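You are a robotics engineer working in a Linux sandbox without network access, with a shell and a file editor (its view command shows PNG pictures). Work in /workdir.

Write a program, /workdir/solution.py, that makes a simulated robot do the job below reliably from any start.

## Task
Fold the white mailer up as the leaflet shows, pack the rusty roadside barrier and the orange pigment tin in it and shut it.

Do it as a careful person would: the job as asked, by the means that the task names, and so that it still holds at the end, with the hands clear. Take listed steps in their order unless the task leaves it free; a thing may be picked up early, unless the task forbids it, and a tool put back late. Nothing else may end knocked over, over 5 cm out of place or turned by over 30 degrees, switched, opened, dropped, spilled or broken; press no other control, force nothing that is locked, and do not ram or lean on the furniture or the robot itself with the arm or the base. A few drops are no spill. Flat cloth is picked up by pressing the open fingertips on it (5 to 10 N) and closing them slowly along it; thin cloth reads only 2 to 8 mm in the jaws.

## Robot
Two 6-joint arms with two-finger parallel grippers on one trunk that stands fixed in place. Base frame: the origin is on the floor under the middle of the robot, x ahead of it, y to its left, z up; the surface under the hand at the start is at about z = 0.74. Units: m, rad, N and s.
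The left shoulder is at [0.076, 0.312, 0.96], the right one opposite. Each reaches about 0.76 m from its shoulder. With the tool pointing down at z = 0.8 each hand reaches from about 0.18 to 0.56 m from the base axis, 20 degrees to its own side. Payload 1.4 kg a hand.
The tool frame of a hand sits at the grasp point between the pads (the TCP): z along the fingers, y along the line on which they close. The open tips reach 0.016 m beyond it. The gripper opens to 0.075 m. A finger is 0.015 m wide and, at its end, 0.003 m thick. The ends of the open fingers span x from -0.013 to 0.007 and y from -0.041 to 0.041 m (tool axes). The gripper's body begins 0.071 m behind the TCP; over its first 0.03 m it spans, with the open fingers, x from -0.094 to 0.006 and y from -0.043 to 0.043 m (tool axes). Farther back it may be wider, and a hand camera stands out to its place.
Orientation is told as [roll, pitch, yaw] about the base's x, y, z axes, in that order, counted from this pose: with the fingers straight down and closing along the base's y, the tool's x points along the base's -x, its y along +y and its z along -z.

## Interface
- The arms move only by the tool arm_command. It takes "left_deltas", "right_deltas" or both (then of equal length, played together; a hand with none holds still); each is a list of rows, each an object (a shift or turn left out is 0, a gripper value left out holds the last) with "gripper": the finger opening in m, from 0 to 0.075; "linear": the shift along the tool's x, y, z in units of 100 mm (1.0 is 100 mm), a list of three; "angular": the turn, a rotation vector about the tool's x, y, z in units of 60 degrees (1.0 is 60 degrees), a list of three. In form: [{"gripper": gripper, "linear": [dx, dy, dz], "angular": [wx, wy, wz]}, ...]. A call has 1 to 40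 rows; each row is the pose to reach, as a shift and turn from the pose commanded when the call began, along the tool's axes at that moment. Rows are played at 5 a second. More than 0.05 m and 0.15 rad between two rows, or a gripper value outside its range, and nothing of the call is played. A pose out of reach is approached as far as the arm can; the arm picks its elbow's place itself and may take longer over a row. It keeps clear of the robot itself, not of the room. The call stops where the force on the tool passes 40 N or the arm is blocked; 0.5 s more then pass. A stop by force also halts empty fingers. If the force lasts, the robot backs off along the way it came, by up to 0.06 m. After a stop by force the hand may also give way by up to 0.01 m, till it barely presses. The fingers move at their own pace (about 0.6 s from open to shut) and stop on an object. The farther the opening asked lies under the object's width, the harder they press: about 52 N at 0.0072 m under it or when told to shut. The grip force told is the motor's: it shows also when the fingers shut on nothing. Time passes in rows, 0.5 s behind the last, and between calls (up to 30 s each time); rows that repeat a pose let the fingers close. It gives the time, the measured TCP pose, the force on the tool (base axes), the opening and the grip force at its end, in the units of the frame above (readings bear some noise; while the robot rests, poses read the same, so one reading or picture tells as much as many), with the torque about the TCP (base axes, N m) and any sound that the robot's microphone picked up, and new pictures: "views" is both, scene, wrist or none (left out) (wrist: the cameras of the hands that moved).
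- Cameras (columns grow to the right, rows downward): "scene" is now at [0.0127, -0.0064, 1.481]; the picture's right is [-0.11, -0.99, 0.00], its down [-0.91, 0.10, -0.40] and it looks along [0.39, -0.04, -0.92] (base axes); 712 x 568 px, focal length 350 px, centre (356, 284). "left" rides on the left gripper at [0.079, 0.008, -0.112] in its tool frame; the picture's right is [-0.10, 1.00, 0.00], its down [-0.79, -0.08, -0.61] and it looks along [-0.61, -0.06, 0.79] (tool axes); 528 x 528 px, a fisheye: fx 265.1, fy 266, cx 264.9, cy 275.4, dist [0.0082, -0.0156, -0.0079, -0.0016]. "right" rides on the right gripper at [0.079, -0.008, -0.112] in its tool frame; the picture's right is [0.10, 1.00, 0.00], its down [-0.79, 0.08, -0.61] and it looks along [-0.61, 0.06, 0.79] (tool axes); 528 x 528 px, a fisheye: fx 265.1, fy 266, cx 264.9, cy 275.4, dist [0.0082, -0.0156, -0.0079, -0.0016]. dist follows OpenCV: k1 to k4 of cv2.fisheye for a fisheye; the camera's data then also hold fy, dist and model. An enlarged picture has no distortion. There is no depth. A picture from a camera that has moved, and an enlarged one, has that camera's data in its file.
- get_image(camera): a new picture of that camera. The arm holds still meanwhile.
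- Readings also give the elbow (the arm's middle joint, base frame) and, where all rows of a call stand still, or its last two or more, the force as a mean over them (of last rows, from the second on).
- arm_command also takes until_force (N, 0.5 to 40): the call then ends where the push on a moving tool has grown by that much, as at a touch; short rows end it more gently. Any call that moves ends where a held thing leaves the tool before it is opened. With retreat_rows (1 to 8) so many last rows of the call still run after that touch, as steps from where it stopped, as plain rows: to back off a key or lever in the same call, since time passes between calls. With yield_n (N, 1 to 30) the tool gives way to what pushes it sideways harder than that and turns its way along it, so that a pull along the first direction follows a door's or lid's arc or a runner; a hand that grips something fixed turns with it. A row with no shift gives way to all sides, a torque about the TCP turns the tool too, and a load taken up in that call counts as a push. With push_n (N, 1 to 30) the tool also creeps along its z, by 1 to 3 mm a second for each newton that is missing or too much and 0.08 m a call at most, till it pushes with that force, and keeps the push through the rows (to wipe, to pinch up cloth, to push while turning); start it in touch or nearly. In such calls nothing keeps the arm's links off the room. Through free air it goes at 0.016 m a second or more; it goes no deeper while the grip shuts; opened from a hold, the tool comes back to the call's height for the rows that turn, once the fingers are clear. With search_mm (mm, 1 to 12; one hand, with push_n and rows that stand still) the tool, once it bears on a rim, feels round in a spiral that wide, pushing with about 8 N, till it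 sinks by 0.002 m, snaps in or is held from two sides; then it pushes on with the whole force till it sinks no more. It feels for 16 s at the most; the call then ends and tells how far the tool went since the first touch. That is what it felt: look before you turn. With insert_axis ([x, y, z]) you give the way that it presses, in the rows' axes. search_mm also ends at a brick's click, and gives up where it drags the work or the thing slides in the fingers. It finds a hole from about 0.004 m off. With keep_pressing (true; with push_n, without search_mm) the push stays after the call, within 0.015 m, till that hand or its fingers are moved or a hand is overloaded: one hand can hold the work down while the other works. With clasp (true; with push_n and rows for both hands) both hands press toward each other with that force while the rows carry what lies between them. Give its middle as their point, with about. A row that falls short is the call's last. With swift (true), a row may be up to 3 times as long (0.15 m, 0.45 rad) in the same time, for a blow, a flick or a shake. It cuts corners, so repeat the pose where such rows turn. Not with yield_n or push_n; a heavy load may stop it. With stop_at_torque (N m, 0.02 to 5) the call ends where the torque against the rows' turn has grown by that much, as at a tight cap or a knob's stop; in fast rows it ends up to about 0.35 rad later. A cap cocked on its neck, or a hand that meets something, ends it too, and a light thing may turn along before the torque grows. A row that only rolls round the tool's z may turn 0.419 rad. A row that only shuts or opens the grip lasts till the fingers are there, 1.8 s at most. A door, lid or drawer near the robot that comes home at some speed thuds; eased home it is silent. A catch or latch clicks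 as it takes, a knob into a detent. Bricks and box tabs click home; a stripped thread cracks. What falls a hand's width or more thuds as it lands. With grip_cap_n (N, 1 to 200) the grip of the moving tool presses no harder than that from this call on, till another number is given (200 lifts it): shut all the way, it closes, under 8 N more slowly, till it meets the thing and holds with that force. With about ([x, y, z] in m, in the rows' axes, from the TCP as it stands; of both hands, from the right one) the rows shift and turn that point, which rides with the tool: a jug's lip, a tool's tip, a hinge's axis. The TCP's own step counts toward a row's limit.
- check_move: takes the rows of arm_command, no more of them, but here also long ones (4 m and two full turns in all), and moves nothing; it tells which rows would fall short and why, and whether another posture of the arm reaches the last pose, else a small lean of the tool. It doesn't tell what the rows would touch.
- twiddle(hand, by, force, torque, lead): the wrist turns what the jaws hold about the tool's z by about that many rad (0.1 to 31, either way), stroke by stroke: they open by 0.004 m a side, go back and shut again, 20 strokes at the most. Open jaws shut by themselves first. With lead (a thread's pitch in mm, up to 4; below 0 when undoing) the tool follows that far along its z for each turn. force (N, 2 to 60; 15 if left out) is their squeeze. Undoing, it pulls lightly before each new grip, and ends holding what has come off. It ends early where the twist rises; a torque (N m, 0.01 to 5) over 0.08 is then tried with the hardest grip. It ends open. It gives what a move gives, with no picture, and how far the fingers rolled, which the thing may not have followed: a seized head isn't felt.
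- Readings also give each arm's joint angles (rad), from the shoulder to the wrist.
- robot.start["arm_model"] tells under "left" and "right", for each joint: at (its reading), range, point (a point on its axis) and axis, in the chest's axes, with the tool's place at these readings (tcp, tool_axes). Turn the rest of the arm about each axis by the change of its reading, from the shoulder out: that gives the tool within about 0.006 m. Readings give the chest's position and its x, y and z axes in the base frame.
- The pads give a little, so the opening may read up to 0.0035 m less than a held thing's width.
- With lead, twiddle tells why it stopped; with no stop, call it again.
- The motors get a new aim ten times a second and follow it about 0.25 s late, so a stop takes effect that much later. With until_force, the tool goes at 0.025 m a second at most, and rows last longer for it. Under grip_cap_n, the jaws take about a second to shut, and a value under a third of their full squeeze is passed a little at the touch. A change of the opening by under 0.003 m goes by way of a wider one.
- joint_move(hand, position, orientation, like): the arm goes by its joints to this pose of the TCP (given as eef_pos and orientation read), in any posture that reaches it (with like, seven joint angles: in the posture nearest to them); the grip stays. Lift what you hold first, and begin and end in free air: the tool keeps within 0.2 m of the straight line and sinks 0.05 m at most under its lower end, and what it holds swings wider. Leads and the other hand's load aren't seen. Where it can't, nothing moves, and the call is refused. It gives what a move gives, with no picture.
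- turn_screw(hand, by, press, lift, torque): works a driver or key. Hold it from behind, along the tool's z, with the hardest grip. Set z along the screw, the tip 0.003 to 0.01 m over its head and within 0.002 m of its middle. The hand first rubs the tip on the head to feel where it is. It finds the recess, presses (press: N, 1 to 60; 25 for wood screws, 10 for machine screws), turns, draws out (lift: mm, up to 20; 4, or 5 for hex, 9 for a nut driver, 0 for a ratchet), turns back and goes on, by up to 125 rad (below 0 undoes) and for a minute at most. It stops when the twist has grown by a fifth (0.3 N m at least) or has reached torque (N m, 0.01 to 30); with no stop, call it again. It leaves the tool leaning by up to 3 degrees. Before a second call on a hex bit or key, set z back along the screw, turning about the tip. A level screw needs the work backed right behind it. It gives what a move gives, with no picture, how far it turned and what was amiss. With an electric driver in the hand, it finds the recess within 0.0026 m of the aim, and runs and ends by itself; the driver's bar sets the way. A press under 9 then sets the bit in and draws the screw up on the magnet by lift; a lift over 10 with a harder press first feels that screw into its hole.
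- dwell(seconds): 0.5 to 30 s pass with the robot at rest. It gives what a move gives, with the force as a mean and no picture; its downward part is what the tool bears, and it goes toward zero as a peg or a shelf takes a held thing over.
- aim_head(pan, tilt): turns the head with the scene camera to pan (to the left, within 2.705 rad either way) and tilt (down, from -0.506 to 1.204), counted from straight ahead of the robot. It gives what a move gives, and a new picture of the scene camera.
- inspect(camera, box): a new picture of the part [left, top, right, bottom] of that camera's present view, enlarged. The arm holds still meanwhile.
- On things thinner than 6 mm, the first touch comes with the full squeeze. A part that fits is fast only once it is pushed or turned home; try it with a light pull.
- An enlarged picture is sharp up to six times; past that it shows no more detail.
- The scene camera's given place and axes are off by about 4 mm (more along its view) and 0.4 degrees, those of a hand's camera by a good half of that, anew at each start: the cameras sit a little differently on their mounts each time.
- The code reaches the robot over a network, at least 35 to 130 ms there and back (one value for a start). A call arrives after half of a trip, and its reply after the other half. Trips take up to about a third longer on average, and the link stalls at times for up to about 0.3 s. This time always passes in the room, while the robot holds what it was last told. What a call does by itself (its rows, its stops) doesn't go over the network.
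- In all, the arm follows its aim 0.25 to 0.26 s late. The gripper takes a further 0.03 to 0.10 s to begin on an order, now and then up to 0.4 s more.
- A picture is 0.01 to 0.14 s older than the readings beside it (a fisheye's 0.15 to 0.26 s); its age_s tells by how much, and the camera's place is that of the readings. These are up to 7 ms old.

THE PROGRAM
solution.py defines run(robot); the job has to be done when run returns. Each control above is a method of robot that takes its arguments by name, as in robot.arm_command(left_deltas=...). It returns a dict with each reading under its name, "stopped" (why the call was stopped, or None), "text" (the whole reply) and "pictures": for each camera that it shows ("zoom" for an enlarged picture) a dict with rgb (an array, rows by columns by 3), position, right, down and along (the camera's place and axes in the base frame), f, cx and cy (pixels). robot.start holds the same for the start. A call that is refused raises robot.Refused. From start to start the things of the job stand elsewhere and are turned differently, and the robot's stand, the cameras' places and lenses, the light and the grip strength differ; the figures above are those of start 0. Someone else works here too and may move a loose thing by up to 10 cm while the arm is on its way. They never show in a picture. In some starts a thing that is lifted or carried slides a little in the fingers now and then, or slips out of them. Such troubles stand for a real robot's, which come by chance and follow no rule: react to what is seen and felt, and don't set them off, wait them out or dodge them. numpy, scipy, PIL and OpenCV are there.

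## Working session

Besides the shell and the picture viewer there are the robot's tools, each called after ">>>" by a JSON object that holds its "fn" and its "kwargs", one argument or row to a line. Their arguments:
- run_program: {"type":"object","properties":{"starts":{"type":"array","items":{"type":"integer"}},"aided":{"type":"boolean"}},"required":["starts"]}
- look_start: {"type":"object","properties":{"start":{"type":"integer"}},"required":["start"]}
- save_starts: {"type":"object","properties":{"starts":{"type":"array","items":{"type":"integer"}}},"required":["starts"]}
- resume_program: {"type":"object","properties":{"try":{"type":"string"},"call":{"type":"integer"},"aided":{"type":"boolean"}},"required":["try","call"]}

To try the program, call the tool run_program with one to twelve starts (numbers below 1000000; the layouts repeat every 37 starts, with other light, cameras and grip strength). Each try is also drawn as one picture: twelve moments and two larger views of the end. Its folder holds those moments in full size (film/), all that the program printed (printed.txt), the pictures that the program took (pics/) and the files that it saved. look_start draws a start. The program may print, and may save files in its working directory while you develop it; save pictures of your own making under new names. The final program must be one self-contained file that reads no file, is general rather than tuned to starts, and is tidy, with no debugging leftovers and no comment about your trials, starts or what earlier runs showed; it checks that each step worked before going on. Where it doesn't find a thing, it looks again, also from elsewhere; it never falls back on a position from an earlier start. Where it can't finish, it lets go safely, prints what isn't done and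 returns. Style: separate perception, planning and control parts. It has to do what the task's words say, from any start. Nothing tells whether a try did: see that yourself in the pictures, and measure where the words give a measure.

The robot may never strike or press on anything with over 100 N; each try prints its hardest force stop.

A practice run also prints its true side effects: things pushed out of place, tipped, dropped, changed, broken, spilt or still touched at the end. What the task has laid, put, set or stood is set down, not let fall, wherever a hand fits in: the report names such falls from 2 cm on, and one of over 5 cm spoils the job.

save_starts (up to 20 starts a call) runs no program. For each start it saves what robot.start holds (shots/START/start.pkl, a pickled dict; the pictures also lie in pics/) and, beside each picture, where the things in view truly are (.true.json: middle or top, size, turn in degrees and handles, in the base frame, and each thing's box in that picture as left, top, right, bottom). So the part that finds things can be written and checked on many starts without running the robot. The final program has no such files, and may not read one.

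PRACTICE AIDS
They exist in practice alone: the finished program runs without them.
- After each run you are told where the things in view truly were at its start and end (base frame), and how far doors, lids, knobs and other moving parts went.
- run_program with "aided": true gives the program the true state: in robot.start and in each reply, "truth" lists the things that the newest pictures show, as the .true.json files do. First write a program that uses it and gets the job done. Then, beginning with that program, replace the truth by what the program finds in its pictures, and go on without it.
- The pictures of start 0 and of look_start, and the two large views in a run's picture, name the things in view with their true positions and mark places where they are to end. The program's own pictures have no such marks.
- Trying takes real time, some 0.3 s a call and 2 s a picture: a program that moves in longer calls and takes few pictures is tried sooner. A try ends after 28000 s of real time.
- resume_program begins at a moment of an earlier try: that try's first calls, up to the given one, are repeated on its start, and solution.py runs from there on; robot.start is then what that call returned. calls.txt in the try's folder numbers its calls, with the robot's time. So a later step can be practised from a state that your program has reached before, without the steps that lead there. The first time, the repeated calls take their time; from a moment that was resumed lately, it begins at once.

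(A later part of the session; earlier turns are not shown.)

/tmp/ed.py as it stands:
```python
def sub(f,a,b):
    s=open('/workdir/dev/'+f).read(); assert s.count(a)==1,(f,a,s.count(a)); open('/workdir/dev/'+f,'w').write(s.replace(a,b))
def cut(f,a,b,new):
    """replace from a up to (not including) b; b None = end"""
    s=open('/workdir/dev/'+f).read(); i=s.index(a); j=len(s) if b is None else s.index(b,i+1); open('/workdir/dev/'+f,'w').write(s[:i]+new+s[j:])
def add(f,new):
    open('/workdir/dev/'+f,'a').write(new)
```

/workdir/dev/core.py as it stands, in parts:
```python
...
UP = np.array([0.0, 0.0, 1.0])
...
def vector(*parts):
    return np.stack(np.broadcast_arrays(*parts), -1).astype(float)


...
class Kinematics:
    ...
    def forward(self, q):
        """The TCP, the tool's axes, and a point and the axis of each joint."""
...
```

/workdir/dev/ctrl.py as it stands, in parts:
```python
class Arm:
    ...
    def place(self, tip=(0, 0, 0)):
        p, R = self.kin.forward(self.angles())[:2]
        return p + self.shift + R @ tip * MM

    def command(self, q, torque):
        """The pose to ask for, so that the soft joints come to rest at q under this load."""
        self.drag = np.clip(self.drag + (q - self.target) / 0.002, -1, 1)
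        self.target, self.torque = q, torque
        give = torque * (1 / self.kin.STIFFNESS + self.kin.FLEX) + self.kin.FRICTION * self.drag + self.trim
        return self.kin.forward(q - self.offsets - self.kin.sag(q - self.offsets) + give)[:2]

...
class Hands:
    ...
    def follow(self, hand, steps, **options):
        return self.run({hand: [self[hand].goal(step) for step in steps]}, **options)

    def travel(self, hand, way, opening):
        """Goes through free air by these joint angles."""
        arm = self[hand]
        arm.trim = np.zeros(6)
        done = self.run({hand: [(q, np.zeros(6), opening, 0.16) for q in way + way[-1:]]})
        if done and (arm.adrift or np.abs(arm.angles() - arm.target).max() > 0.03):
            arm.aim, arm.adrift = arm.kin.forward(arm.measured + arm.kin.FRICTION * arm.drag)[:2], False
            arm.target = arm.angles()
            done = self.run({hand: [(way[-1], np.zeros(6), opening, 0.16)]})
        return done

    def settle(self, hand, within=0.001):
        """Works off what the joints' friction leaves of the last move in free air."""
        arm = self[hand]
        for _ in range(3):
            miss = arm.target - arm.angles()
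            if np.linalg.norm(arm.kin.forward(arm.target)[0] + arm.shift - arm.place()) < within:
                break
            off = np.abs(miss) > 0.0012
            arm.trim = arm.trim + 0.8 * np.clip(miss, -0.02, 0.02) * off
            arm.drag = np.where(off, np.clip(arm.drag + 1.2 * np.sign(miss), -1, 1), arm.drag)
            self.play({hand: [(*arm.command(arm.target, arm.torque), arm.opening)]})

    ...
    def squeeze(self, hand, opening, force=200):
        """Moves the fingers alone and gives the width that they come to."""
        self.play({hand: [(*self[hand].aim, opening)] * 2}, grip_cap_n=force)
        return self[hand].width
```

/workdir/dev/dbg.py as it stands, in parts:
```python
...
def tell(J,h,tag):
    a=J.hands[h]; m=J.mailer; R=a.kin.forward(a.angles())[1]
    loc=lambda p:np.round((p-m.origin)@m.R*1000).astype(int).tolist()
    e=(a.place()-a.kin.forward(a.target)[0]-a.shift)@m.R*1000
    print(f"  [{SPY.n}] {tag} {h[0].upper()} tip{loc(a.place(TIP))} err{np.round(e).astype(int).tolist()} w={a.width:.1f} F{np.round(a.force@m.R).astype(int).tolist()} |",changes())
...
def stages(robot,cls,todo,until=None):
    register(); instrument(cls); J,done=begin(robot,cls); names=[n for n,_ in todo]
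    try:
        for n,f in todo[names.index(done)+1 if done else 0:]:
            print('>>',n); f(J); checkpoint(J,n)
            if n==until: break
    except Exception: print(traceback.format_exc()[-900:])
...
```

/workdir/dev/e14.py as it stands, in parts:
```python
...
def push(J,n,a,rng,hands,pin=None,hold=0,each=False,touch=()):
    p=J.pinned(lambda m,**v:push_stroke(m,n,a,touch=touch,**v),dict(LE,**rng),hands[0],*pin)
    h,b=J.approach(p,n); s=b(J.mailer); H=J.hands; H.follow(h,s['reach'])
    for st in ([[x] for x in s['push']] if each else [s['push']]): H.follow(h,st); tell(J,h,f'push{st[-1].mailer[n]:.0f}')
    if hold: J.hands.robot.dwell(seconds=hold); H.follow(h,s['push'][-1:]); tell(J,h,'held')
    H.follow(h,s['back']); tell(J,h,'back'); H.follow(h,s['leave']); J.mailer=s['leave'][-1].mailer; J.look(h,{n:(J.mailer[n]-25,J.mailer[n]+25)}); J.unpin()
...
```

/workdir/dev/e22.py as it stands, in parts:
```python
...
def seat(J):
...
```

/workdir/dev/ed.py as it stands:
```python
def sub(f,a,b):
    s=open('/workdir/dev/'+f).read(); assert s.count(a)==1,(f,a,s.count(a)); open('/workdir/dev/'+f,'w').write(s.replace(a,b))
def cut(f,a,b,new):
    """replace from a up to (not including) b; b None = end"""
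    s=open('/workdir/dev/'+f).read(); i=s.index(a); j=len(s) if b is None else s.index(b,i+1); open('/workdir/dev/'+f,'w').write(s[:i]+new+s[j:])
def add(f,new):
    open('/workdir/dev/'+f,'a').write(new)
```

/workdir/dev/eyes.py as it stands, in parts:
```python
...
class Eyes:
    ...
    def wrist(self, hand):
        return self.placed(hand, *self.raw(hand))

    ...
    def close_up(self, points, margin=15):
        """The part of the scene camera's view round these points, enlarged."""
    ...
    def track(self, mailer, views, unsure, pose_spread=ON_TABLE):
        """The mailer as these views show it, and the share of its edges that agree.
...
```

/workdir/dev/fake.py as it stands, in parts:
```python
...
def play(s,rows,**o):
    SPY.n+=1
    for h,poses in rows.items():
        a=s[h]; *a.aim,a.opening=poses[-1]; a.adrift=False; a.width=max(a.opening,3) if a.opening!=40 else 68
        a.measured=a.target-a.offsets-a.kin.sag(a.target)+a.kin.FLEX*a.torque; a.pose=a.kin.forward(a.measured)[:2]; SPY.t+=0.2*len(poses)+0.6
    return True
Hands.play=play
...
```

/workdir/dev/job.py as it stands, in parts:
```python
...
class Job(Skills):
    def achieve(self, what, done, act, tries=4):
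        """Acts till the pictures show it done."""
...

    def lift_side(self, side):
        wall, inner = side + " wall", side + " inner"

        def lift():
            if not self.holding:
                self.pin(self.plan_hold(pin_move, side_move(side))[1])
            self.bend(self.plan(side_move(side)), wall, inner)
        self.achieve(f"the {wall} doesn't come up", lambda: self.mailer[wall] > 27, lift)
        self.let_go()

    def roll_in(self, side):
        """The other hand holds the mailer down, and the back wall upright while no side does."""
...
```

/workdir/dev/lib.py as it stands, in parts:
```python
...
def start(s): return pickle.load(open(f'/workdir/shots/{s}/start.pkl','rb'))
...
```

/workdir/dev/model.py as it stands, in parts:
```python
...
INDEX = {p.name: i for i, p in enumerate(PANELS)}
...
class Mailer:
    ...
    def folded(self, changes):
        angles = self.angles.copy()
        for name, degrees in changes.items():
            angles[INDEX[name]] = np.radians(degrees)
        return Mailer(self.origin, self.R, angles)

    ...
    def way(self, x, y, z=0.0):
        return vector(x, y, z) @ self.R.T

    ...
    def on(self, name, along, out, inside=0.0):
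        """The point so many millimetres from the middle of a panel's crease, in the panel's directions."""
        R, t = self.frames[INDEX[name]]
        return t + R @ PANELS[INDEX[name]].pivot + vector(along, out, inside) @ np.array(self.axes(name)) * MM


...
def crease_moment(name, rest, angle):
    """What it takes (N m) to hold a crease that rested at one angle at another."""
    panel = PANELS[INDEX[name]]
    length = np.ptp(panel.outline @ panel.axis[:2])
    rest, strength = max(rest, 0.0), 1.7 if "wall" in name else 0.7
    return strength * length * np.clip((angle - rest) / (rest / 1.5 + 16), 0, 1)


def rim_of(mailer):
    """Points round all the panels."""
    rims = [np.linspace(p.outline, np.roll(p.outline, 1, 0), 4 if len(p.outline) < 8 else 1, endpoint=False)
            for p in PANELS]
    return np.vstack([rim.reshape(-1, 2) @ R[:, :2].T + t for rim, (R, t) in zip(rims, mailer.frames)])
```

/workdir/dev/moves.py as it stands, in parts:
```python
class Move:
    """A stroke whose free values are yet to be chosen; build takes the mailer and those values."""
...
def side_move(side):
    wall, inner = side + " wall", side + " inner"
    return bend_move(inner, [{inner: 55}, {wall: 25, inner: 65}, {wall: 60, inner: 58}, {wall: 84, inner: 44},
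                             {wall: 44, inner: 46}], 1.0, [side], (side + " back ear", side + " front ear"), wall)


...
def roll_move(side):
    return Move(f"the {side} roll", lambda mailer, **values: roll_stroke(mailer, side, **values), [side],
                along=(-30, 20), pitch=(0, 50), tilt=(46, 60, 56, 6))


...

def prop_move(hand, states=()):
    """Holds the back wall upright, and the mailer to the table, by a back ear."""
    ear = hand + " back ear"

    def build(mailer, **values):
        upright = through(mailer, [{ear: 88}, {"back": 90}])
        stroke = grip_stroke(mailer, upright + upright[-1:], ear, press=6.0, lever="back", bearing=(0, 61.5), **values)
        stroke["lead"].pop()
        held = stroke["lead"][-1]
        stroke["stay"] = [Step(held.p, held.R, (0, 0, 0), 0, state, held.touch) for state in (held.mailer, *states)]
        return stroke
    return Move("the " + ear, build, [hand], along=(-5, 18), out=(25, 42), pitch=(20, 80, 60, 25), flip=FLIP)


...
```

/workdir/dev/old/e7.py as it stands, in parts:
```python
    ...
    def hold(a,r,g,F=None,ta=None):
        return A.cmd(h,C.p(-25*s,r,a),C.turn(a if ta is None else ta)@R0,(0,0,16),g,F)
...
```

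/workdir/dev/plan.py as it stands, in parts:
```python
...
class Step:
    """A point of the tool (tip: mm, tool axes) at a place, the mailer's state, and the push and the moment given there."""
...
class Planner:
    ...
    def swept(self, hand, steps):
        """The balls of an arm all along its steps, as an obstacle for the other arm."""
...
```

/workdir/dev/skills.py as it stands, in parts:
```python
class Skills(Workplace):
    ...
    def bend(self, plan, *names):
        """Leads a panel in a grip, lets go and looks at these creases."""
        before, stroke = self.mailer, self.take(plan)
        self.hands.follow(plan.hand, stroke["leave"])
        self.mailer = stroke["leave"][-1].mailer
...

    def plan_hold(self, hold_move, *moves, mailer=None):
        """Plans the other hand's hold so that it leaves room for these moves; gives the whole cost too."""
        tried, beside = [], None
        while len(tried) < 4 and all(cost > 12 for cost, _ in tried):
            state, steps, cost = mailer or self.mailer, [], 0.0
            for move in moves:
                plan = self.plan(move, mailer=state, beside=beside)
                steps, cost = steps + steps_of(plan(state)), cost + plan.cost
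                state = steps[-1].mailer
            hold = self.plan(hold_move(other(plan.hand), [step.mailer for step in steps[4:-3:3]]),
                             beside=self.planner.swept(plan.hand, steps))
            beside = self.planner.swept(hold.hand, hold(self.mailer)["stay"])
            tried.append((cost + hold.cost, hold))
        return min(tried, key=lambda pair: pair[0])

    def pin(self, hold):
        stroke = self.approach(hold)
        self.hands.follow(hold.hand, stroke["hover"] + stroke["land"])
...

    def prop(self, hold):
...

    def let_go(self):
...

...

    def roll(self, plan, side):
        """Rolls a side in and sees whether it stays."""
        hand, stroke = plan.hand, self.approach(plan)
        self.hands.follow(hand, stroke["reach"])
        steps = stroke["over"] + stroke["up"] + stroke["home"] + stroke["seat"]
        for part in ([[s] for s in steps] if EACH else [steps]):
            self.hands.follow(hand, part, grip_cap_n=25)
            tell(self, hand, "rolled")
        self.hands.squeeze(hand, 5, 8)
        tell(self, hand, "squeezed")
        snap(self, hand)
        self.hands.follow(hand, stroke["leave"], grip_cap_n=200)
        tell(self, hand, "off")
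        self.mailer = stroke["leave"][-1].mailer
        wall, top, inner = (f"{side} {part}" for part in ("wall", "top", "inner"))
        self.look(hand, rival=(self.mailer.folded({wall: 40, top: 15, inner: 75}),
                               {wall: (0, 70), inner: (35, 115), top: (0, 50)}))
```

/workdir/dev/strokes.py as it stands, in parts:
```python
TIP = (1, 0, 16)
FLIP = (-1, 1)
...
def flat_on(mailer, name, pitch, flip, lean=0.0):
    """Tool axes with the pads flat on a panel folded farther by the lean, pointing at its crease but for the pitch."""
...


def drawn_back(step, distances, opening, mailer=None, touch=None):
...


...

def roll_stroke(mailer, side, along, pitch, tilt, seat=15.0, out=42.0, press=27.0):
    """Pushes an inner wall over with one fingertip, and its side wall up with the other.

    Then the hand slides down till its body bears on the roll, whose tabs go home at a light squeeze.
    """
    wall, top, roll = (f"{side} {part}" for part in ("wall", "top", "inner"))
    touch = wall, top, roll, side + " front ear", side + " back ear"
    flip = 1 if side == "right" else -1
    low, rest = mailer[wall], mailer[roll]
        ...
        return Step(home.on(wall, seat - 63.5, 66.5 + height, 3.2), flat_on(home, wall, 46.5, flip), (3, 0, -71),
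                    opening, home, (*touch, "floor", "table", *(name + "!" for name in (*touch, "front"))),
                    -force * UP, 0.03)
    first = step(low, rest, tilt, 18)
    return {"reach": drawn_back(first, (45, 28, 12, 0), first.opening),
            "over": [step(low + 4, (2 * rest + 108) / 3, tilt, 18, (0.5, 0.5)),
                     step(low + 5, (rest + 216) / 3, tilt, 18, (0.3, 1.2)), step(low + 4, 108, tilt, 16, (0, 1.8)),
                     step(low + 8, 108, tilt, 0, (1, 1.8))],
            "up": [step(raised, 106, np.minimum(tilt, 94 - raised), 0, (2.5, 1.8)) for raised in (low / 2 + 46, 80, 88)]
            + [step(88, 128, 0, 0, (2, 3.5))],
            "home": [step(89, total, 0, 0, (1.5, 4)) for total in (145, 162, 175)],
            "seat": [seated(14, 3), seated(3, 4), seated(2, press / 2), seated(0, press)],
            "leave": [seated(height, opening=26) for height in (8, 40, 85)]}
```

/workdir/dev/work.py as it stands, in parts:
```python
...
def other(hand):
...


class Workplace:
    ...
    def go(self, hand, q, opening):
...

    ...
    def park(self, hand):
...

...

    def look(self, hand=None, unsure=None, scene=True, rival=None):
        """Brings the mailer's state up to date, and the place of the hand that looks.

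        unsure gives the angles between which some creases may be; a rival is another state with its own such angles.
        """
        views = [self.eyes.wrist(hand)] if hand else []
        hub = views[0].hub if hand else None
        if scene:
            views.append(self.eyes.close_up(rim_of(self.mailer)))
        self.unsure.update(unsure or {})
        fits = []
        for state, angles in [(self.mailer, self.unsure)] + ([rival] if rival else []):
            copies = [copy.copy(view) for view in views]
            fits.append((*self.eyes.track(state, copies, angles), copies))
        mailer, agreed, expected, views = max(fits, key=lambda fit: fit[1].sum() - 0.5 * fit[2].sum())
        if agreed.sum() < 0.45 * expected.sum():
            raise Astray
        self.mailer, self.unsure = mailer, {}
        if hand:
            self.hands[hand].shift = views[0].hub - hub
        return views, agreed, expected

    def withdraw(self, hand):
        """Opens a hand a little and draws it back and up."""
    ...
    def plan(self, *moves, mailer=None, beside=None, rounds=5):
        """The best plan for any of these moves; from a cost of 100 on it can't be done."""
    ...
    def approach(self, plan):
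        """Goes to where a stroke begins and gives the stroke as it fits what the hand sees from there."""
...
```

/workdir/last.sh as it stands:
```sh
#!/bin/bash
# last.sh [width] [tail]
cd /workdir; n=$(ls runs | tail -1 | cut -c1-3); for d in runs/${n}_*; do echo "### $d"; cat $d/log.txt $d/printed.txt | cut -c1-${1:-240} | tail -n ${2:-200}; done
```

```bash
cd /workdir
cat > /tmp/p.py <<'E'
from ed import *
sub('strokes.py','out=42.0, press','out=39.0, press')
sub('strokes.py','0, (2.5, 1.8)) for raised','0, (1.5, 1.8)) for raised')
sub('ctrl.py','''    def travel(''','''    def insist(self, hand, steps, **options):
        """Follows steps that may well be stopped on the way, each to its end."""
        for step in steps:
            any(self.follow(hand, [step], **options) for _ in range(3))

    def travel(''')
cut('skills.py','    def roll(',None,'''    def roll(self, plan, side):
        """Rolls a side in, works its tabs into their slots and sees whether it stays."""
        hand, stroke, clicks = plan.hand, self.approach(plan), self.hands.clicks
        self.hands.follow(hand, stroke["reach"])
        for part in ([[s] for s in stroke["over"] + stroke["up"]] if EACH else [stroke["over"] + stroke["up"]]):
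            self.hands.follow(hand, part, grip_cap_n=25)
            tell(self, hand, "rolled")
        self.hands.insist(hand, stroke["home"] + stroke["seat"][:-1])
        tell(self, hand, "seated")
        for _ in range(4):
            self.hands.insist(hand, stroke["seat"][-1:])
            self.hands.squeeze(hand, 5, 25)
            self.hands.squeeze(hand, 13, 25)
            tell(self, hand, "squeezed")
            if self.hands.clicks > clicks:
                break
        self.hands.insist(hand, stroke["leave"], grip_cap_n=200)
        wall, top, inner = (f"{side} {part}" for part in ("wall", "top", "inner"))
        self.mailer = stroke["leave"][-1].mailer
        if self.hands.clicks > clicks:
            self.mailer = self.mailer.folded({"back": 90, side + " front ear": 90, side + " back ear": 90})
            self.look(hand)
        else:
            self.mailer = self.mailer.folded({wall: 48, top: 35, inner: 72})
            self.look(hand, {wall: (0, 92), inner: (35, 115), top: (0, 92)})
''')
sub('work.py','''    def look(self, hand=None, unsure=None, scene=True, rival=None):''','''    def look(self, hand=None, unsure=None):''')
cut('work.py','''        unsure gives the angles between which some creases may be; a rival''','''        if agreed.sum() < 0.45''','''        unsure gives the angles between which some creases may be.
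        """
        views = [self.eyes.wrist(hand)] if hand else []
        hub = views[0].hub if hand else None
        views.append(self.eyes.close_up(rim_of(self.mailer)))
        self.unsure.update(unsure or {})
        mailer, agreed, expected = self.eyes.track(self.mailer, views, self.unsure)
''')
E
PYTHONPATH=dev python3 /tmp/p.py
cat > dev/e21.py <<'E'
EACH=True; RECOVER=False
def roll1(J):
    J.roll(J.plan(roll_move('right')),'right'); assert J.hands.clicks
def run(robot):
    stages(robot,Job,[('hold',0),('rroll',lambda J:(roll1(J),J.let_go())),('llift',lambda J:J.lift_side('left')),('lroll',lambda J:J.roll_in('left')),('end',lambda J:(J.park('left'),J.park('right'),J.look()))])
E
./mkd.sh e21
```

```text
(no output)
```

>>> {"fn": "resume_program", "kwargs": {
  "try": "044_start2",
  "call": 341,
  "aided": true
}}

```text
start 2: the program ran to its end; ended at 951 s after 45 calls; force stops 0; side effects: order box left back ear is still touched; order box right inner is still touched; picture: runs/046_start2/film.png
truly, at the start (base frame, m): white mailer middle [0.426, 0.18, 0.741], turned -42.0 degrees; rusty roadside barrier middle [0.4, -0.359, 0.752], turned 166.0 degrees; white mailer inside top [0.429, 0.183, 0.743], turned -42.0 degrees; orange pigment tin middle [0.401, -0.219, 0.749], turned 87.0 degrees; white mailer right front ear middle [0.454, 0.03, 0.741], turned to -0.0 degrees (shut 90.0, open 0.0); white mailer left inner wall middle [0.277, 0.317, 0.741], turned to 0.0 degrees (shut 90.0, open 0.0); white mailer left wall top middle [0.303, 0.293, 0.741], turned to 0.0 degrees (shut 90.0, open 0.0); white mailer left back ear middle [0.398, 0.331, 0.741], turned to 0.0 degrees (shut 90.0, open 0.0); white mailer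 left outer wall middle [0.329, 0.269, 0.741], turned to 0.0 degrees (shut 90.0, open 0.0); mailer leaflet middle [0.687, -0.216, 0.873], turned -95.0 degrees; white mailer front wall middle [0.363, 0.111, 0.741], turned to 0.0 degrees (shut 90.0, open 0.0); white mailer left lid wing middle [0.47, 0.394, 0.741], turned to 0.0 degrees (shut 90.0, open 0.0); white mailer right inner wall middle [0.576, 0.044, 0.741], turned to 0.0 degrees (shut 90.0, open 0.0); white mailer right wall top middle [0.549, 0.068, 0.741], turned to 0.0 degrees (shut 90.0, open 0.0); white mailer right outer wall middle [0.523, 0.092, 0.741], turned to 0.0 degrees (shut 90.0, open 0.0); white mailer left front ear middle [0.273, 0.194, 0.741], turned to -0.0 degrees (shut 90.0, open 0.0)
truly, at the end (base frame, m): white mailer middle [0.406, 0.083, 0.744], turned -78.0 degrees; rusty roadside barrier middle [0.4, -0.359, 0.752], turned 166.0 degrees; white mailer inside top [0.41, 0.084, 0.746], turned -78.0 degrees; orange pigment tin middle [0.401, -0.219, 0.749], turned 87.0 degrees; white mailer left back ear middle [0.419, 0.184, 0.774], turned to 89.1 degrees (shut 90.0, open 0.0); white mailer right inner wall middle [0.424, -0.011, 0.821], turned to 85.8 degrees (shut 90.0, open 0.0); white mailer right wall top middle [0.431, -0.041, 0.809], turned to 13.3 degrees (shut 90.0, open 0.0); white mailer left front ear middle [0.347, 0.173, 0.776], turned to 80.0 degrees (shut 90.0, open 0.0); white mailer left outer wall middle [0.379, 0.211, 0.742], turned to 1.4 degrees (shut 90.0, open 0.0); white mailer right outer wall middle [0.428, -0.027, 0.776], turned to 64.0 degrees (shut 90.0, open 0.0); white mailer right front ear middle [0.387, -0.02, 0.781], turned to 84.1 degrees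 (shut 90.0, open 0.0); white mailer right lid wing middle [0.488, -0.011, 0.873], turned to -1.3 degrees (shut 90.0, open 0.0); white mailer right back ear middle [0.458, -0.003, 0.778], turned to 87.8 degrees (shut 90.0, open 0.0); white mailer left lid wing middle [0.442, 0.207, 0.868], turned to 0.4 degrees (shut 90.0, open 0.0); white mailer left wall top middle [0.372, 0.246, 0.742], turned to 0.9 degrees (shut 90.0, open 0.0); white mailer left inner wall middle [0.366, 0.272, 0.765], turned to 43.5 degrees (shut 90.0, open 0.0)
truly, parts that move: white mailer right front ear turns from 90 (shut) to 0 (open) degrees: -0 at the start, -0 to 90.8 on the way, 84.1 at the end; white mailer left inner wall turns from 90 (shut) to 0 (open) degrees: 0 at the start, 0 to 43.7 on the way, 43.5 at the end; white mailer left wall top turns from 90 (shut) to 0 (open) degrees: 0 at the start, 0 to 1 on the way, 0.9 at the end; white mailer left back ear turns from 90 (shut) to 0 (open) degrees: 0 at the start, 0 to 90.4 on the way, 89.1 at the end; white mailer left outer wall turns from 90 (shut) to 0 (open) degrees: 0 at the start, 0 to 1.8 on the way, 1.4 at the end; white mailer front wall turns from 90 (shut) to 0 (open) degrees: 0 at the start, 0 to 83.4 on the way, 83.4 at the end; white mailer left lid wing turns from 90 (shut) to 0 (open) degrees: 0 at the start, 0 to 0.5 on the way, 0.4 at the end; white mailer right inner wall turns from 90 (shut) to 0 (open) degrees: 0 at the start, 0 to 129.4 on the way, 85.8 at the end
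```

```bash
cd /workdir; ./last.sh 180 100
```

```text
### runs/046_start2
>> rroll
  plan(1) the right roll R 0.0 along=5 pitch=50 tilt=56
  [344] look 376/538 front=84 back=89 Lfe=80 Lbe=88 Linner=48 Rfe=79 Rbe=81 Rwall=20 Rinner=47 @401,75,-81 | true: Ltop=1 Linner=44 Rtop=1 Rinner=44 400,79,-80
  [346] rolled R tip[190, 11, 47] err[6, 3, 1] w=59.1 F[2, 0, -1] | front=83 back=90 Lfe=80 Lbe=87 Linner=44 Rfe=81 Rbe=83 Rwall=23 Rtop=4 Rinner=61 @400,79,-80
  [347] rolled R tip[174, 12, 47] err[5, 4, 2] w=59.1 F[2, -2, -2] | Rwall=27 Rtop=7 Rinner=74 @400,79,-80
  [348] rolled R tip[162, 11, 38] err[5, 3, -1] w=55.9 F[2, 0, 4] | Rbe=87 Rwall=55 Rtop=3 Rinner=46 @400,79,-80
  [349] rolled R tip[150, 7, 48] err[2, -1, 0] w=39.7 F[1, 1, 3] | Rfe=83 Rwall=61 Rinner=44 @400,79,-80
  [350] rolled R tip[122, 9, 64] err[2, 1, 0] w=39.7 F[1, 1, -5] | Rfe=89 Rbe=90 Rwall=88 @400,79,-80
  [351] rolled R tip[118, 22, 75] err[24, 14, 7] w=39.4 F[8, 1, 0] | Rwall=90 Rtop=5 @400,80,-80
  [352] rolled R tip[116, 22, 78] err[31, 14, 11] w=39.2 F[11, -8, 9] | Rtop=8 @400,80,-80
  [353] rolled R tip[109, 28, 79] err[22, 20, 24] w=33.2 F[8, -5, 12] |  @403,84,-79
  [359] seated R tip[101, 61, 69] err[5, 43, 55] w=11.9 F[6, -12, 26] | Lbe=78 Rtop=4 Rinner=46 @421,83,-69
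   !! call 360 stopped: stopped in row 10 (right hand): the arm was blocked; the commanded pose is now the measured one
   !! call 361 stopped: stopped in row 35 (right hand): the arm was blocked; the commanded pose is now the measured one
   !! call 362 stopped: stopped in row 35 (right hand): the arm was blocked; the commanded pose is now the measured one
  [364] squeezed R tip[100, 70, 81] err[-3, 0, -1] w=12.4 F[2, -1, 4] | Rwall=89 Rinner=48 @423,83,-69
   !! call 365 stopped: stopped in row 36 (right hand): the arm was blocked; the commanded pose is now the measured one
   !! call 366 stopped: stopped in row 35 (right hand): the arm was blocked; the commanded pose is now the measured one
   !! call 367 stopped: stopped in row 36 (right hand): the arm was blocked; the commanded pose is now the measured one
  [369] squeezed R tip[99, 74, 79] err[-3, -1, -2] w=13.2 F[2, -2, 4] |  @423,84,-68
   !! call 370 stopped: stopped in row 36 (right hand): the arm was blocked; the commanded pose is now the measured one
   !! call 371 stopped: stopped in row 36 (right hand): the arm was blocked; the commanded pose is now the measured one
   !! call 372 stopped: stopped in row 36 (right hand): the arm was blocked; the commanded pose is now the measured one
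  [374] squeezed R tip[96, 79, 80] err[-3, 0, -2] w=13.2 F[3, -1, 3] | Lbe=81 @420,85,-70
   !! call 375 stopped: stopped in row 37 (right hand): the arm was blocked; the commanded pose is now the measured one
   !! call 376 stopped: stopped in row 37 (right hand): the arm was blocked; the commanded pose is now the measured one
   !! call 377 stopped: stopped in row 37 (right hand): the arm was blocked; the commanded pose is now the measured one
  [379] squeezed R tip[95, 82, 81] err[-2, 0, -1] w=13.2 F[2, -1, 3] | Lbe=84 Rtop=2 @415,87,-72
   !! call 380 stopped: stopped in row 15 (right hand): the arm was blocked; the commanded pose is now the measured one
   !! call 383 stopped: stopped in row 5 (right hand): the held thing left the tool; the commanded pose is now the measured one
  [386] look 191/266 front=81 back=90 Lfe=80 Lbe=90 Linner=48 Rfe=79 Rbe=81 Rwall=59 Rtop=33 Rinner=69 @411,83,-78 | true: Ltop=1 Linner=44 Rfe=84 Rbe=88 Rwall=64 Rtop=13 Rinner=86
Traceback (most recent call last):
  File "solution.py", line 1906, in stages
    print('>>',n); f(J); checkpoint(J,n)
                   ~^^^
  File "solution.py", line 1924, in <lambda>
    stages(robot,Job,[('hold',0),('rroll',lambda J:(roll1(J),J.let_go())),('llift',lambda J:J.lift_side('left')),('lroll',lambda J:J.roll_in('left')),('end',lambda J:(J.park('left'
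                                                    ~~~~~^^^
  File "solution.py", line 1922, in roll1
    J.roll(J.plan(roll_move('right')),'right'); assert J.hands.clicks
                                                       ^^^^^^^^^^^^^^
AssertionError
```

```bash
cd /workdir
cat > /tmp/p.py <<'E'
from ed import *
cut('strokes.py','def roll_stroke',None,'''def roll_stroke(mailer, side, along, pitch, tilt, seat=15.0, press=27.0):
    """Pushes a side wall up and its inner wall over with one fingertip, while the other comes to back the wall.

    Then the hand slides down till its body bears on the roll, whose tabs go home at a light squeeze.
    """
    wall, top, roll = (f"{side} {part}" for part in ("wall", "top", "inner"))
    touch = wall, top, roll, side + " front ear", side + " back ear"
    flip = 1 if side == "right" else -1
    low, rest = mailer[wall], mailer[roll]

    def step(raised, rolled, lean, opening, out=39, push=(0, 0)):
        over = max(rolled - 140, 0) * 2.25
        state = mailer.folded({wall: raised, top: over, roll: rolled - over})
        return Step(state.on(roll, along, out, -1.5), flat_on(state, wall, pitch, flip, 90 - lean - raised),
                    vector(5, flip * opening / 2, 16), opening, state, touch,
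                    push[0] * mailer.way(-flip, 0) - push[1] * UP, 0.05)
    home = mailer.folded({wall: 90, top: 90, roll: 90})

    def seated(height, force=0.0, opening=12):
        return Step(home.on(wall, seat - 63.5, 66.5 + height, 3.2), flat_on(home, wall, 46.5, flip), (3, 0, -71),
                    opening, home, (*touch, "floor", "table", *(name + "!" for name in (*touch, "front"))),
                    -force * UP, 0.03)
    return {"reach": drawn_back(step(low, rest, tilt, 20, 17), (45, 28, 12, 0), 20),
            "over": [step(low + 18, rest + 4, tilt, 20, 18, (1.5, 0)), step(low / 3 + 46, rest + 8, tilt, 34, 26, (1.5, 0)),
                     step(70, rest + 10, tilt / 2 + 23, 48, 33, (1.5, 0)), step(83, rest / 2 + 42, 45, 60, 38, (1.5, 0.5)),
                     step(88, 92, 34, 51, push=(2, 1.5)), step(88, 110, 16, 42, push=(2, 3)),
                     step(88, 128, 0, 35, push=(1.5, 3.5))],
            "home": [step(89, total, 0, opening, push=(1.5, 4)) for total, opening in ((145, 27), (162, 19), (175, 13))],
            "seat": [seated(14, 3), seated(3, 4), seated(2, press / 2), seated(0, press)],
            "leave": [seated(height, opening=26) for height in (8, 40, 85)]}
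''')
sub('ctrl.py','''    def command(self, q''','''    def lag(self):
        """How far the hand is from where it was to go."""
        return np.linalg.norm(self.kin.forward(self.target)[0] + self.shift - self.place())

    def command(self, q''')
sub('ctrl.py','if np.linalg.norm(arm.kin.forward(arm.target)[0] + arm.shift - arm.place()) < within:','if arm.lag() < within:')
cut('skills.py','    def roll(',None,'''    def seat(self, hand, stroke):
        """Works a roll's tabs into their slots; tells whether they clicked."""
        clicks = self.hands.clicks
        self.hands.insist(hand, stroke["home"] + stroke["seat"][:-1])
        tell(self, hand, "seated")
        for _ in range(4):
            if self.hands[hand].lag() > 0.025 or self.hands.clicks > clicks:
                break
            self.hands.insist(hand, stroke["seat"][-1:])
            self.hands.squeeze(hand, 5, 25)
            self.hands.squeeze(hand, 13, 25)
            tell(self, hand, "squeezed")
        return self.hands.clicks > clicks

    def roll(self, plan, side):
        """Rolls a side in and sees whether it stays."""
        hand, stroke = plan.hand, self.approach(plan)
        wall, top, inner = (f"{side} {part}" for part in ("wall", "top", "inner"))
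        self.hands.follow(hand, stroke["reach"])
        for part in ([[s] for s in stroke["over"]] if EACH else [stroke["over"]]):
            self.hands.follow(hand, part, grip_cap_n=25)
            tell(self, hand, "rolled")
        if self.hands[hand].lag() < 0.02 and self.seat(hand, stroke):
            self.hands.insist(hand, stroke["leave"], grip_cap_n=200)
            self.mailer = stroke["leave"][-1].mailer.folded({"back": 90, side + " front ear": 90, side + " back ear": 90})
            self.look(hand)
        else:
            self.mailer = stroke["leave"][-1].mailer
            self.withdraw(hand)
            self.mailer = self.mailer.folded({wall: 48, top: 20, inner: 72})
            self.look(hand, {wall: (0, 92), inner: (35, 115), top: (0, 92)})
''')
sub('model.py','''    rest, strength = max(rest, 0.0), 1.7 if "wall" in name else 0.7
    return strength * length''','''    rest = max(rest, 0.0)
    return (1.3 if "wall" in name else 0.7) * length''')
E
PYTHONPATH=dev python3 /tmp/p.py; ./mkd.sh e21;  WHY=10 timeout 300 python3 dev/fake.py $(cat resume.txt) 2>&1 | cut -c1-200 | grep -v "led\|rolled" | tail -8
```

```text
>> rroll
  plan R 0.0 along=5 pitch=50 tilt=56 1.6s
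Traceback (most recent call last):
  File "<string>", line 1913, in stages
  File "<string>", line 1931, in <lambda>
  File "<string>", line 1929, in roll1
AssertionError
```

>>> {"fn": "resume_program", "kwargs": {
  "try": "044_start2",
  "call": 341,
  "aided": true
}}

```text
start 2: the program ran to its end; ended at 852 s after 30 calls; force stops 0; side effects: none; picture: runs/047_start2/film.png
truly, at the start (base frame, m): white mailer middle [0.426, 0.18, 0.741], turned -42.0 degrees; rusty roadside barrier middle [0.4, -0.359, 0.752], turned 166.0 degrees; white mailer inside top [0.429, 0.183, 0.743], turned -42.0 degrees; orange pigment tin middle [0.401, -0.219, 0.749], turned 87.0 degrees; white mailer right front ear middle [0.454, 0.03, 0.741], turned to -0.0 degrees (shut 90.0, open 0.0); white mailer left inner wall middle [0.277, 0.317, 0.741], turned to 0.0 degrees (shut 90.0, open 0.0); white mailer left wall top middle [0.303, 0.293, 0.741], turned to 0.0 degrees (shut 90.0, open 0.0); white mailer left back ear middle [0.398, 0.331, 0.741], turned to 0.0 degrees (shut 90.0, open 0.0); white mailer left outer wall middle [0.329, 0.269, 0.741], turned to 0.0 degrees (shut 90.0, open 0.0); mailer leaflet middle [0.687, -0.216, 0.873], turned -95.0 degrees; white mailer front wall middle [0.363, 0.111, 0.741], turned to 0.0 degrees (shut 90.0, open 0.0); white mailer left lid wing middle [0.47, 0.394, 0.741], turned to 0.0 degrees (shut 90.0, open 0.0); white mailer right inner wall middle [0.576, 0.044, 0.741], turned to 0.0 degrees (shut 90.0, open 0.0); white mailer right wall top middle [0.549, 0.068, 0.741], turned to 0.0 degrees (shut 90.0, open 0.0); white mailer right outer wall middle [0.523, 0.092, 0.741], turned to 0.0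 degrees (shut 90.0, open 0.0); white mailer left front ear middle [0.273, 0.194, 0.741], turned to -0.0 degrees (shut 90.0, open 0.0)
truly, at the end (base frame, m): white mailer middle [0.41, 0.077, 0.741], turned -81.0 degrees; rusty roadside barrier middle [0.4, -0.359, 0.752], turned 166.0 degrees; white mailer inside top [0.414, 0.078, 0.743], turned -81.0 degrees; orange pigment tin middle [0.401, -0.219, 0.749], turned 87.0 degrees; white mailer right wall top middle [0.424, -0.017, 0.807], turned to 81.1 degrees (shut 90.0, open 0.0); white mailer right inner wall middle [0.423, -0.013, 0.776], turned to 98.2 degrees (shut 90.0, open 0.0); white mailer right outer wall middle [0.424, -0.02, 0.774], turned to 89.6 degrees (shut 90.0, open 0.0); white mailer left lid wing middle [0.468, 0.198, 0.866], turned to 0.5 degrees (shut 90.0, open 0.0); white mailer right front ear middle [0.387, -0.023, 0.776], turned to 89.5 degrees (shut 90.0, open 0.0); white mailer right back ear middle [0.461, -0.011, 0.776], turned to 89.5 degrees (shut 90.0, open 0.0); white mailer right lid wing middle [0.501, -0.022, 0.866], turned to 0.3 degrees (shut 90.0, open 0.0); white mailer lid middle [0.484, 0.088, 0.866], turned to -0.5 degrees (shut 90.0, open 0.0); white mailer left back ear middle [0.432, 0.183, 0.775], turned to 76.0 degrees (shut 90.0, open 0.0); white mailer left front ear middle [0.357, 0.17, 0.775], turned to 80.2 degrees (shut 90.0, open 0.0); white mailer front wall middle [0.345, 0.067, 0.774], turned to 83.8 degrees (shut 90.0, open 0.0); white mailer tuck flap middle [0.495, 0.09, 0.954], turned to -0.0 degrees (shut 90.0, open 0.0)
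truly, parts that move: white mailer right front ear turns from 90 (shut) to 0 (open) degrees: -0 at the start, -0 to 90.4 on the way, 89.5 at the end; white mailer left inner wall turns from 90 (shut) to 0 (open) degrees: 0 at the start, 0 to 43.7 on the way, 43.7 at the end; white mailer left wall top turns from 90 (shut) to 0 (open) degrees: 0 at the start, 0 to 1 on the way, 1 at the end; white mailer left back ear turns from 90 (shut) to 0 (open) degrees: 0 at the start, 0 to 87.6 on the way, 76 at the end; white mailer left outer wall turns from 90 (shut) to 0 (open) degrees: 0 at the start, 0 to 0.1 on the way, 0.1 at the end; white mailer front wall turns from 90 (shut) to 0 (open) degrees: 0 at the start, 0 to 83.8 on the way, 83.8 at the end; white mailer left lid wing turns from 90 (shut) to 0 (open) degrees: 0 at the start, 0 to 0.5 on the way, 0.5 at the end; white mailer right inner wall turns from 90 (shut) to 0 (open) degrees: 0 at the start, 0 to 133.3 on the way, 98.2 at the end
```

```bash
cd /workdir; ./last.sh 180 100
```

```text
### runs/047_start2
>> rroll
  plan(1) the right roll R 0.0 along=5 pitch=50 tilt=56
  [344] look 368/515 front=84 back=89 Lfe=80 Lbe=88 Linner=48 Rfe=79 Rbe=81 Rwall=21 Rinner=49 @401,76,-81 | true: Ltop=1 Linner=44 Rtop=2 400,79,-80
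  [346] rolled R tip[165, 10, 61] err[2, 2, 3] w=19.7 F[1, 1, -3] | front=83 back=90 Lfe=80 Lbe=88 Linner=44 Rfe=81 Rbe=86 Rwall=40 Rtop=3 Rinner=52 @400,79,-80
  [347] rolled R tip[149, 10, 76] err[2, 2, 4] w=33.5 F[1, 1, -2] | Rwall=53 @400,79,-80
  [348] rolled R tip[124, 15, 87] err[3, 7, 8] w=47.5 F[2, -1, -4] | Rfe=83 Rbe=88 Rwall=61 Rtop=5 Rinner=63 @400,79,-80
  [349] rolled R tip[101, 15, 82] err[3, 7, 7] w=59.7 F[3, -1, -3] | Rfe=86 Rwall=72 Rinner=70 @400,79,-80
  [350] rolled R tip[84, 14, 71] err[-1, 6, 7] w=50.8 F[1, 0, 1] | Rfe=89 Rbe=90 Rwall=89 Rtop=7 Rinner=74 @400,79,-80
  [351] rolled R tip[82, 12, 63] err[-2, 4, 3] w=42.1 F[4, -1, 3] | Rtop=10 Rinner=96 @400,79,-80
  [352] rolled R tip[84, 10, 53] err[-1, 2, -1] w=34.6 F[3, -1, 3] | Rinner=122 @400,79,-80
   !! call 356 stopped: stopped in row 3 (right hand): the held thing left the tool; the commanded pose is now the measured one
  [359] seated R tip[94, 21, 22] err[-1, 5, 10] w=11.9 F[1, -2, 19] | Rtop=64 Rinner=113 @404,78,-79
  [362] squeezed R tip[96, 18, 14] err[1, 2, 4] w=13.0 F[0, -2, 28] | Rtop=70 Rinner=109 @404,78,-78
   ~~ call 365 heard: click, click
  [365] squeezed R tip[97, 18, 13] err[2, 2, 4] w=13.0 F[0, -2, 27] | Rtop=80 Rinner=99 @404,78,-78
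  [370] look 178/246 front=84 back=90 Lfe=81 Lbe=88 Ltop=-4 Linner=47 Rfe=90 Rbe=90 Rwall=90 Rtop=90 Rinner=90 @407,75,-79 | true: Ltop=1 Linner=44 Rtop=81 Rinner=98 404,78,-79
== rroll call 371 t=852 real=120
>> llift
  plan(8) the floor R 127.9 x=35 y=-4 lean_x=35 lean_y=-23 roll=-157
left')),('end',lambda J:(J.park('left'),J.park('right'),J.look()))])
                                                                                            ~~~~~~~~~~~^^^^^^^^
  File "solution.py", line 1800, in lift_side
    self.achieve(f"the {wall} doesn't come up", lambda: self.mailer[wall] > 27, lift)
    ~~~~~~~~~~~~^^^^^^^^^^^^^^^^^^^^^^^^^^^^^^^^^^^^^^^^^^^^^^^^^^^^^^^^^^^^^^^^^^^^^
  File "solution.py", line 1708, in achieve
    act()
    ~~~^^
  File "solution.py", line 1798, in lift
    self.pin(self.plan_hold(pin_move, side_move(side))[1])
    ~~~~~~~~^^^^^^^^^^^^^^^^^^^^^^^^^^^^^^^^^^^^^^^^^^^^^^
  File "solution.py", line 1636, in pin
    stroke = self.approach(hold)
  File "solution.py", line 1894, in app2
    return app(s,plan)
  File "solution.py", line 1570, in approach
    raise Stuck(f"no hand can get at {plan.move.what}")
sol.Stuck: no hand can get at the floor
```

```bash
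cd /workdir
echo /workdir/runs/047_start2/cp_rroll.pkl > resume.txt; WHY=10 timeout 300 python3 dev/fake.py $(cat resume.txt) 2>&1 | cut -c1-260 | head -14; cat dev/why.py dev/lib.py
```

```text
>> llift
  plan L 0.5 along=-7 out=29 pitch=23 flip=-1 0.7s
  plan R 162.6 x=30 y=19 lean_x=34 lean_y=-27 roll=167 1.4s
hover:  link/arm:-0.0,  finger/right wing:-1.3,  finger/lid:-1.3
land:  finger/lid:-1.2,  finger/right top:-1.3
stay:  finger/right top:-1.3,  finger/right top:-1.3,  finger/right top:-1.3,  finger/right top:-1.3,  finger/right top:-1.3
leave:  finger/lid:-1.3,  finger/right wing:-1.3,  link/arm:-0.0
  plan L 1.6 along=34 out=38 pitch=44 flip=-0 0.8s
  plan R 150.9 x=43 y=30 lean_x=35 lean_y=-10 roll=-49 1.6s
hover:  link/arm:-0.5,  link/arm:-1.1,  link/arm:-1.0
land:  finger/right inner:-0.8,  finger/right inner:-0.8
stay:  finger/right inner:-0.8,  finger/right inner:-0.8,  finger/right inner:-0.8,  finger/right inner:-0.8,  finger/right inner:-0.8
leave:  link/arm:-0.8,  link/arm:-1.0,  link/arm:-0.5
  plan L 125.9 along=40 out=38 pitch=45 flip=-1 1.0s
def why(pl,hand,stroke,others=None):
    """per step: tightest joint, tightest gap"""
    kin=pl.kin[hand]; out=[]
    for part,steps in stroke.items():
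        row=[]
        for s in steps:
            q,mg=kin.inverse(s.p,s.R); d=np.minimum(q-kin.LOW,kin.HIGH-q); j=d.argmin()
            b=arm_balls(kin,q,s.opening); g=pl.room.gaps(b,s.mailer,s.touch,others); i=g.argmin()
            t=''
            if mg<0.15: t+=f"J{j+1}={np.degrees(q[j]):.0f}" if d[j]<=mg+1e-9 else f"far{mg:.2f}"
            if g[i]<0.7:
                who='finger' if FINGERS[i] else 'link' if i>=len(HAND) else 'cam' if HAND[i,0]>0.01 else 'body'
                cg=card_gaps(s.mailer,b[i:i+1])[:,0]; cg[[INDEX[n] for n in s.touch if n in INDEX]]+=FINGERS[i]; cg[[INDEX[n[:-5]] for n in s.touch if n.endswith(' face')]]+=TIPS[i]
                c={PANELS[cg.argmin()].name:cg.min(),'table':b[i,2]-TABLE+(FINGERS[i] and 'table' in s.touch),'trunk':min(k.gaps(b[i]) for k in TRUNK),**{k:v.gaps(b[i]) for k,v in pl.room.blocks.items()}}
                k=min(c,key=c.get); k=k if (c[k]-RADII[i])/SLACK[i]<g[i]+0.05 else 'arm'
                t+=f" {who}/{k}:{g[i]:.1f}"
            row.append(t or '.')
        out.append(part+': '+', '.join(row))
    return '\n'.join(out)
import json,sys,os,glob,pickle
from PIL import Image
for _f in os.environ.get('PARTS','core model vision').split(): exec(open(f'/workdir/dev/{_f}.py').read())
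np.set_printoptions(precision=4, suppress=True, linewidth=200)
def loadpic(path):
    path=path[:-4] if path.endswith('.png') else path
    d=json.load(open(path+'.json')); d['rgb']=np.array(Image.open(path+'.png').convert('RGB')); return d
def overlay(view,m,scale=2,all=True):
    im=cv2.resize(view.rgb,None,fx=scale,fy=scale,interpolation=cv2.INTER_CUBIC).copy()
    panel,place,pix,nor=outline_in(view,m.frames)
    if len(pix):
      off,f=find_edges(view,pix,nor,3)
      for p,o,ff in zip(pix,off,f):
        c=(0,255,0) if ff and abs(o)<1.3 else (255,0,0)
        cv2.circle(im,tuple(np.round(((p+0.5)*scale-0.5)*16).astype(int).tolist()),16,c,-1,cv2.LINE_AA,4)
    return im
def save(ims,path='/workdir/pics/m.png',cols=3):
    h=max(i.shape[0] for i in ims); w=max(i.shape[1] for i in ims); cols=min(cols,len(ims))
    out=np.zeros((h*((len(ims)+cols-1)//cols),w*cols,3),np.uint8)
    for k,i in enumerate(ims): out[k//cols*h:k//cols*h+i.shape[0],k%cols*w:k%cols*w+i.shape[1]]=i
    Image.fromarray(out).save(path)
def truth(s,cam='scene'):
    return {x['name']:x for x in json.load(open(f'/workdir/shots/{s}/pics/000_{cam}.true.json'))['things']}
def start(s): return pickle.load(open(f'/workdir/shots/{s}/start.pkl','rb'))
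def recs(d):
    out=[]; f=open(d+'/rec.pkl','rb')
    try:
        while True: out.append(pickle.load(f))
    except EOFError: return out
def lastrun(): return sorted(glob.glob('/workdir/runs/*'))[-1]
```

```bash
cd /workdir
cat > /tmp/p.py <<'E'
from ed import *
sub('strokes.py','def roll_stroke(','''def clamp_stroke(states, side, along, out, pitch, flip, press=8.0):
    """Holds the mailer to the table by a side that is rolled in, while it goes through these states."""
    wall, mailer = side + " wall", states[0]
    R, place = flat_on(mailer, wall, pitch, flip), mailer.on(wall, along, out, 3.4)
    touch = [name for name in INDEX if name.startswith(side) and "wing" not in name]

    def step(state, force=0.0):
        return Step(place, R, TIP, 0, state, touch, -force * UP, moment=0.7 * np.cross(mailer.origin - place, -force * UP))
    return {"hover": drawn_back(step(mailer), (70, 45, 20, 0), 34), "land": [step(mailer), step(mailer, press)],
            "stay": [step(state, press) for state in states[1:]],
            "leave": [step(states[-1])] + drawn_back(step(states[-1]), (0, 30, 70), 34)}


def roll_stroke(''')
sub('moves.py','def prop_move(','''def clamp_move(hand, states=()):
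    return Move(f"the {hand} wall", lambda mailer, **values: clamp_stroke([mailer, *states], hand, **values), [hand],
                along=(-30, 25), out=(25, 42), pitch=(10, 60, 25, 25), flip=FLIP)


def prop_move(''')
sub('skills.py','''                             beside=self.planner.swept(plan.hand, steps))
            beside = self.planner.swept(hold.hand, hold(self.mailer)["stay"])''','''                             beside=self.planner.swept(plan.hand, steps))
            beside = self.planner.swept(hold.hand, hold(self.mailer)["stay"][:1])''')
sub('skills.py','''self.hands[hand].lag() > 0.025 or self.hands.clicks > clicks:
                break
''','''self.hands[hand].lag() > 0.025:
                break
            last = self.hands.clicks > clicks
''')
sub('skills.py','''            tell(self, hand, "squeezed")
''','''            tell(self, hand, "squeezed")
            if last:
                break
''')
sub('skills.py','for _ in range(4):\n            if self.hands[hand].lag','for _ in range(5):\n            if self.hands[hand].lag')
cut('job.py','    def lift_side',None,'''    def latched(self, side):
        return self.mailer[side + " wall"] > 80 and self.mailer[side + " top"] > 70

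    def lift_side(self, side):
        wall, inner = side + " wall", side + " inner"

        def lift():
            if self.latched(other(side)) and not self.holding:
                self.pin(self.plan_hold(clamp_move, side_move(side), roll_move(side))[1])
            elif not self.holding:
                self.pin(self.plan_hold(pin_move, side_move(side))[1])
            self.bend(self.plan(side_move(side)), wall, inner)
        self.achieve(f"the {wall} doesn't come up", lambda: self.mailer[wall] > 22, lift)

    def roll_in(self, side):
        """The other hand holds the mailer down, and the back wall upright while no side does."""
        wall = side + " wall"

        def roll():
            if self.mailer[wall] < 15:
                self.lift_side(side)
                if not self.latched(other(side)):
                    self.let_go()
            if self.latched(other(side)) and not self.holding:
                self.pin(self.plan_hold(clamp_move, roll_move(side))[1])
            elif not self.holding:
                self.prop(self.plan_hold(prop_move, roll_move(side), mailer=self.mailer.folded({"back": 89}))[1])
            self.roll(self.plan(roll_move(side)), side)
        self.achieve(f"the {wall} doesn't lock", lambda: self.latched(side), roll, 4)
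        self.let_go()
''')
E
PYTHONPATH=dev python3 /tmp/p.py
cat > dev/e21.py <<'E'
EACH=True; RECOVER=False
def run(robot):
    stages(robot,Job,[('rroll',0),('llift',lambda J:J.lift_side('left')),('lroll',lambda J:J.roll_in('left')),('end',lambda J:(J.park('left'),J.park('right'),J.look()))])
E
./mkd.sh e21; sed -i 's/^    return True$/    s.clicks+=1; return True/' dev/fake.py; WHY=10 timeout 300 python3 dev/fake.py $(cat resume.txt) 2>&1 | cut -c1-260 | head -30
```

```text
>> llift
  plan L 0.5 along=-7 out=29 pitch=23 flip=-1 1.2s
  plan L 0.0 along=12 pitch=38 tilt=56 1.2s
  plan R 1.9 along=-7 out=41 pitch=58 flip=1 3.1s
  plan L 0.5 along=-5 out=37 pitch=23 flip=-0 1.2s
== llift call 382 t=29 real=7
front=84 back=90 Lfe=81 Lbe=88 Lwall=44 Ltop=-4 Linner=46 Rfe=90 Rbe=90 Rwall=90 Rtop=90 Rinner=90 @407,75,-79
>> lroll
  plan L 0.0 along=3 pitch=32 tilt=56 1.0s
== lroll call 404 t=67 real=8
front=84 back=90 Lfe=90 Lbe=90 Lwall=90 Ltop=90 Linner=90 Rfe=90 Rbe=90 Rwall=90 Rtop=90 Rinner=90 @407,75,-79
>> end
== end call 406 t=77 real=8
front=84 back=90 Lfe=90 Lbe=90 Lwall=90 Ltop=90 Linner=90 Rfe=90 Rbe=90 Rwall=90 Rtop=90 Rinner=90 @407,75,-79
```

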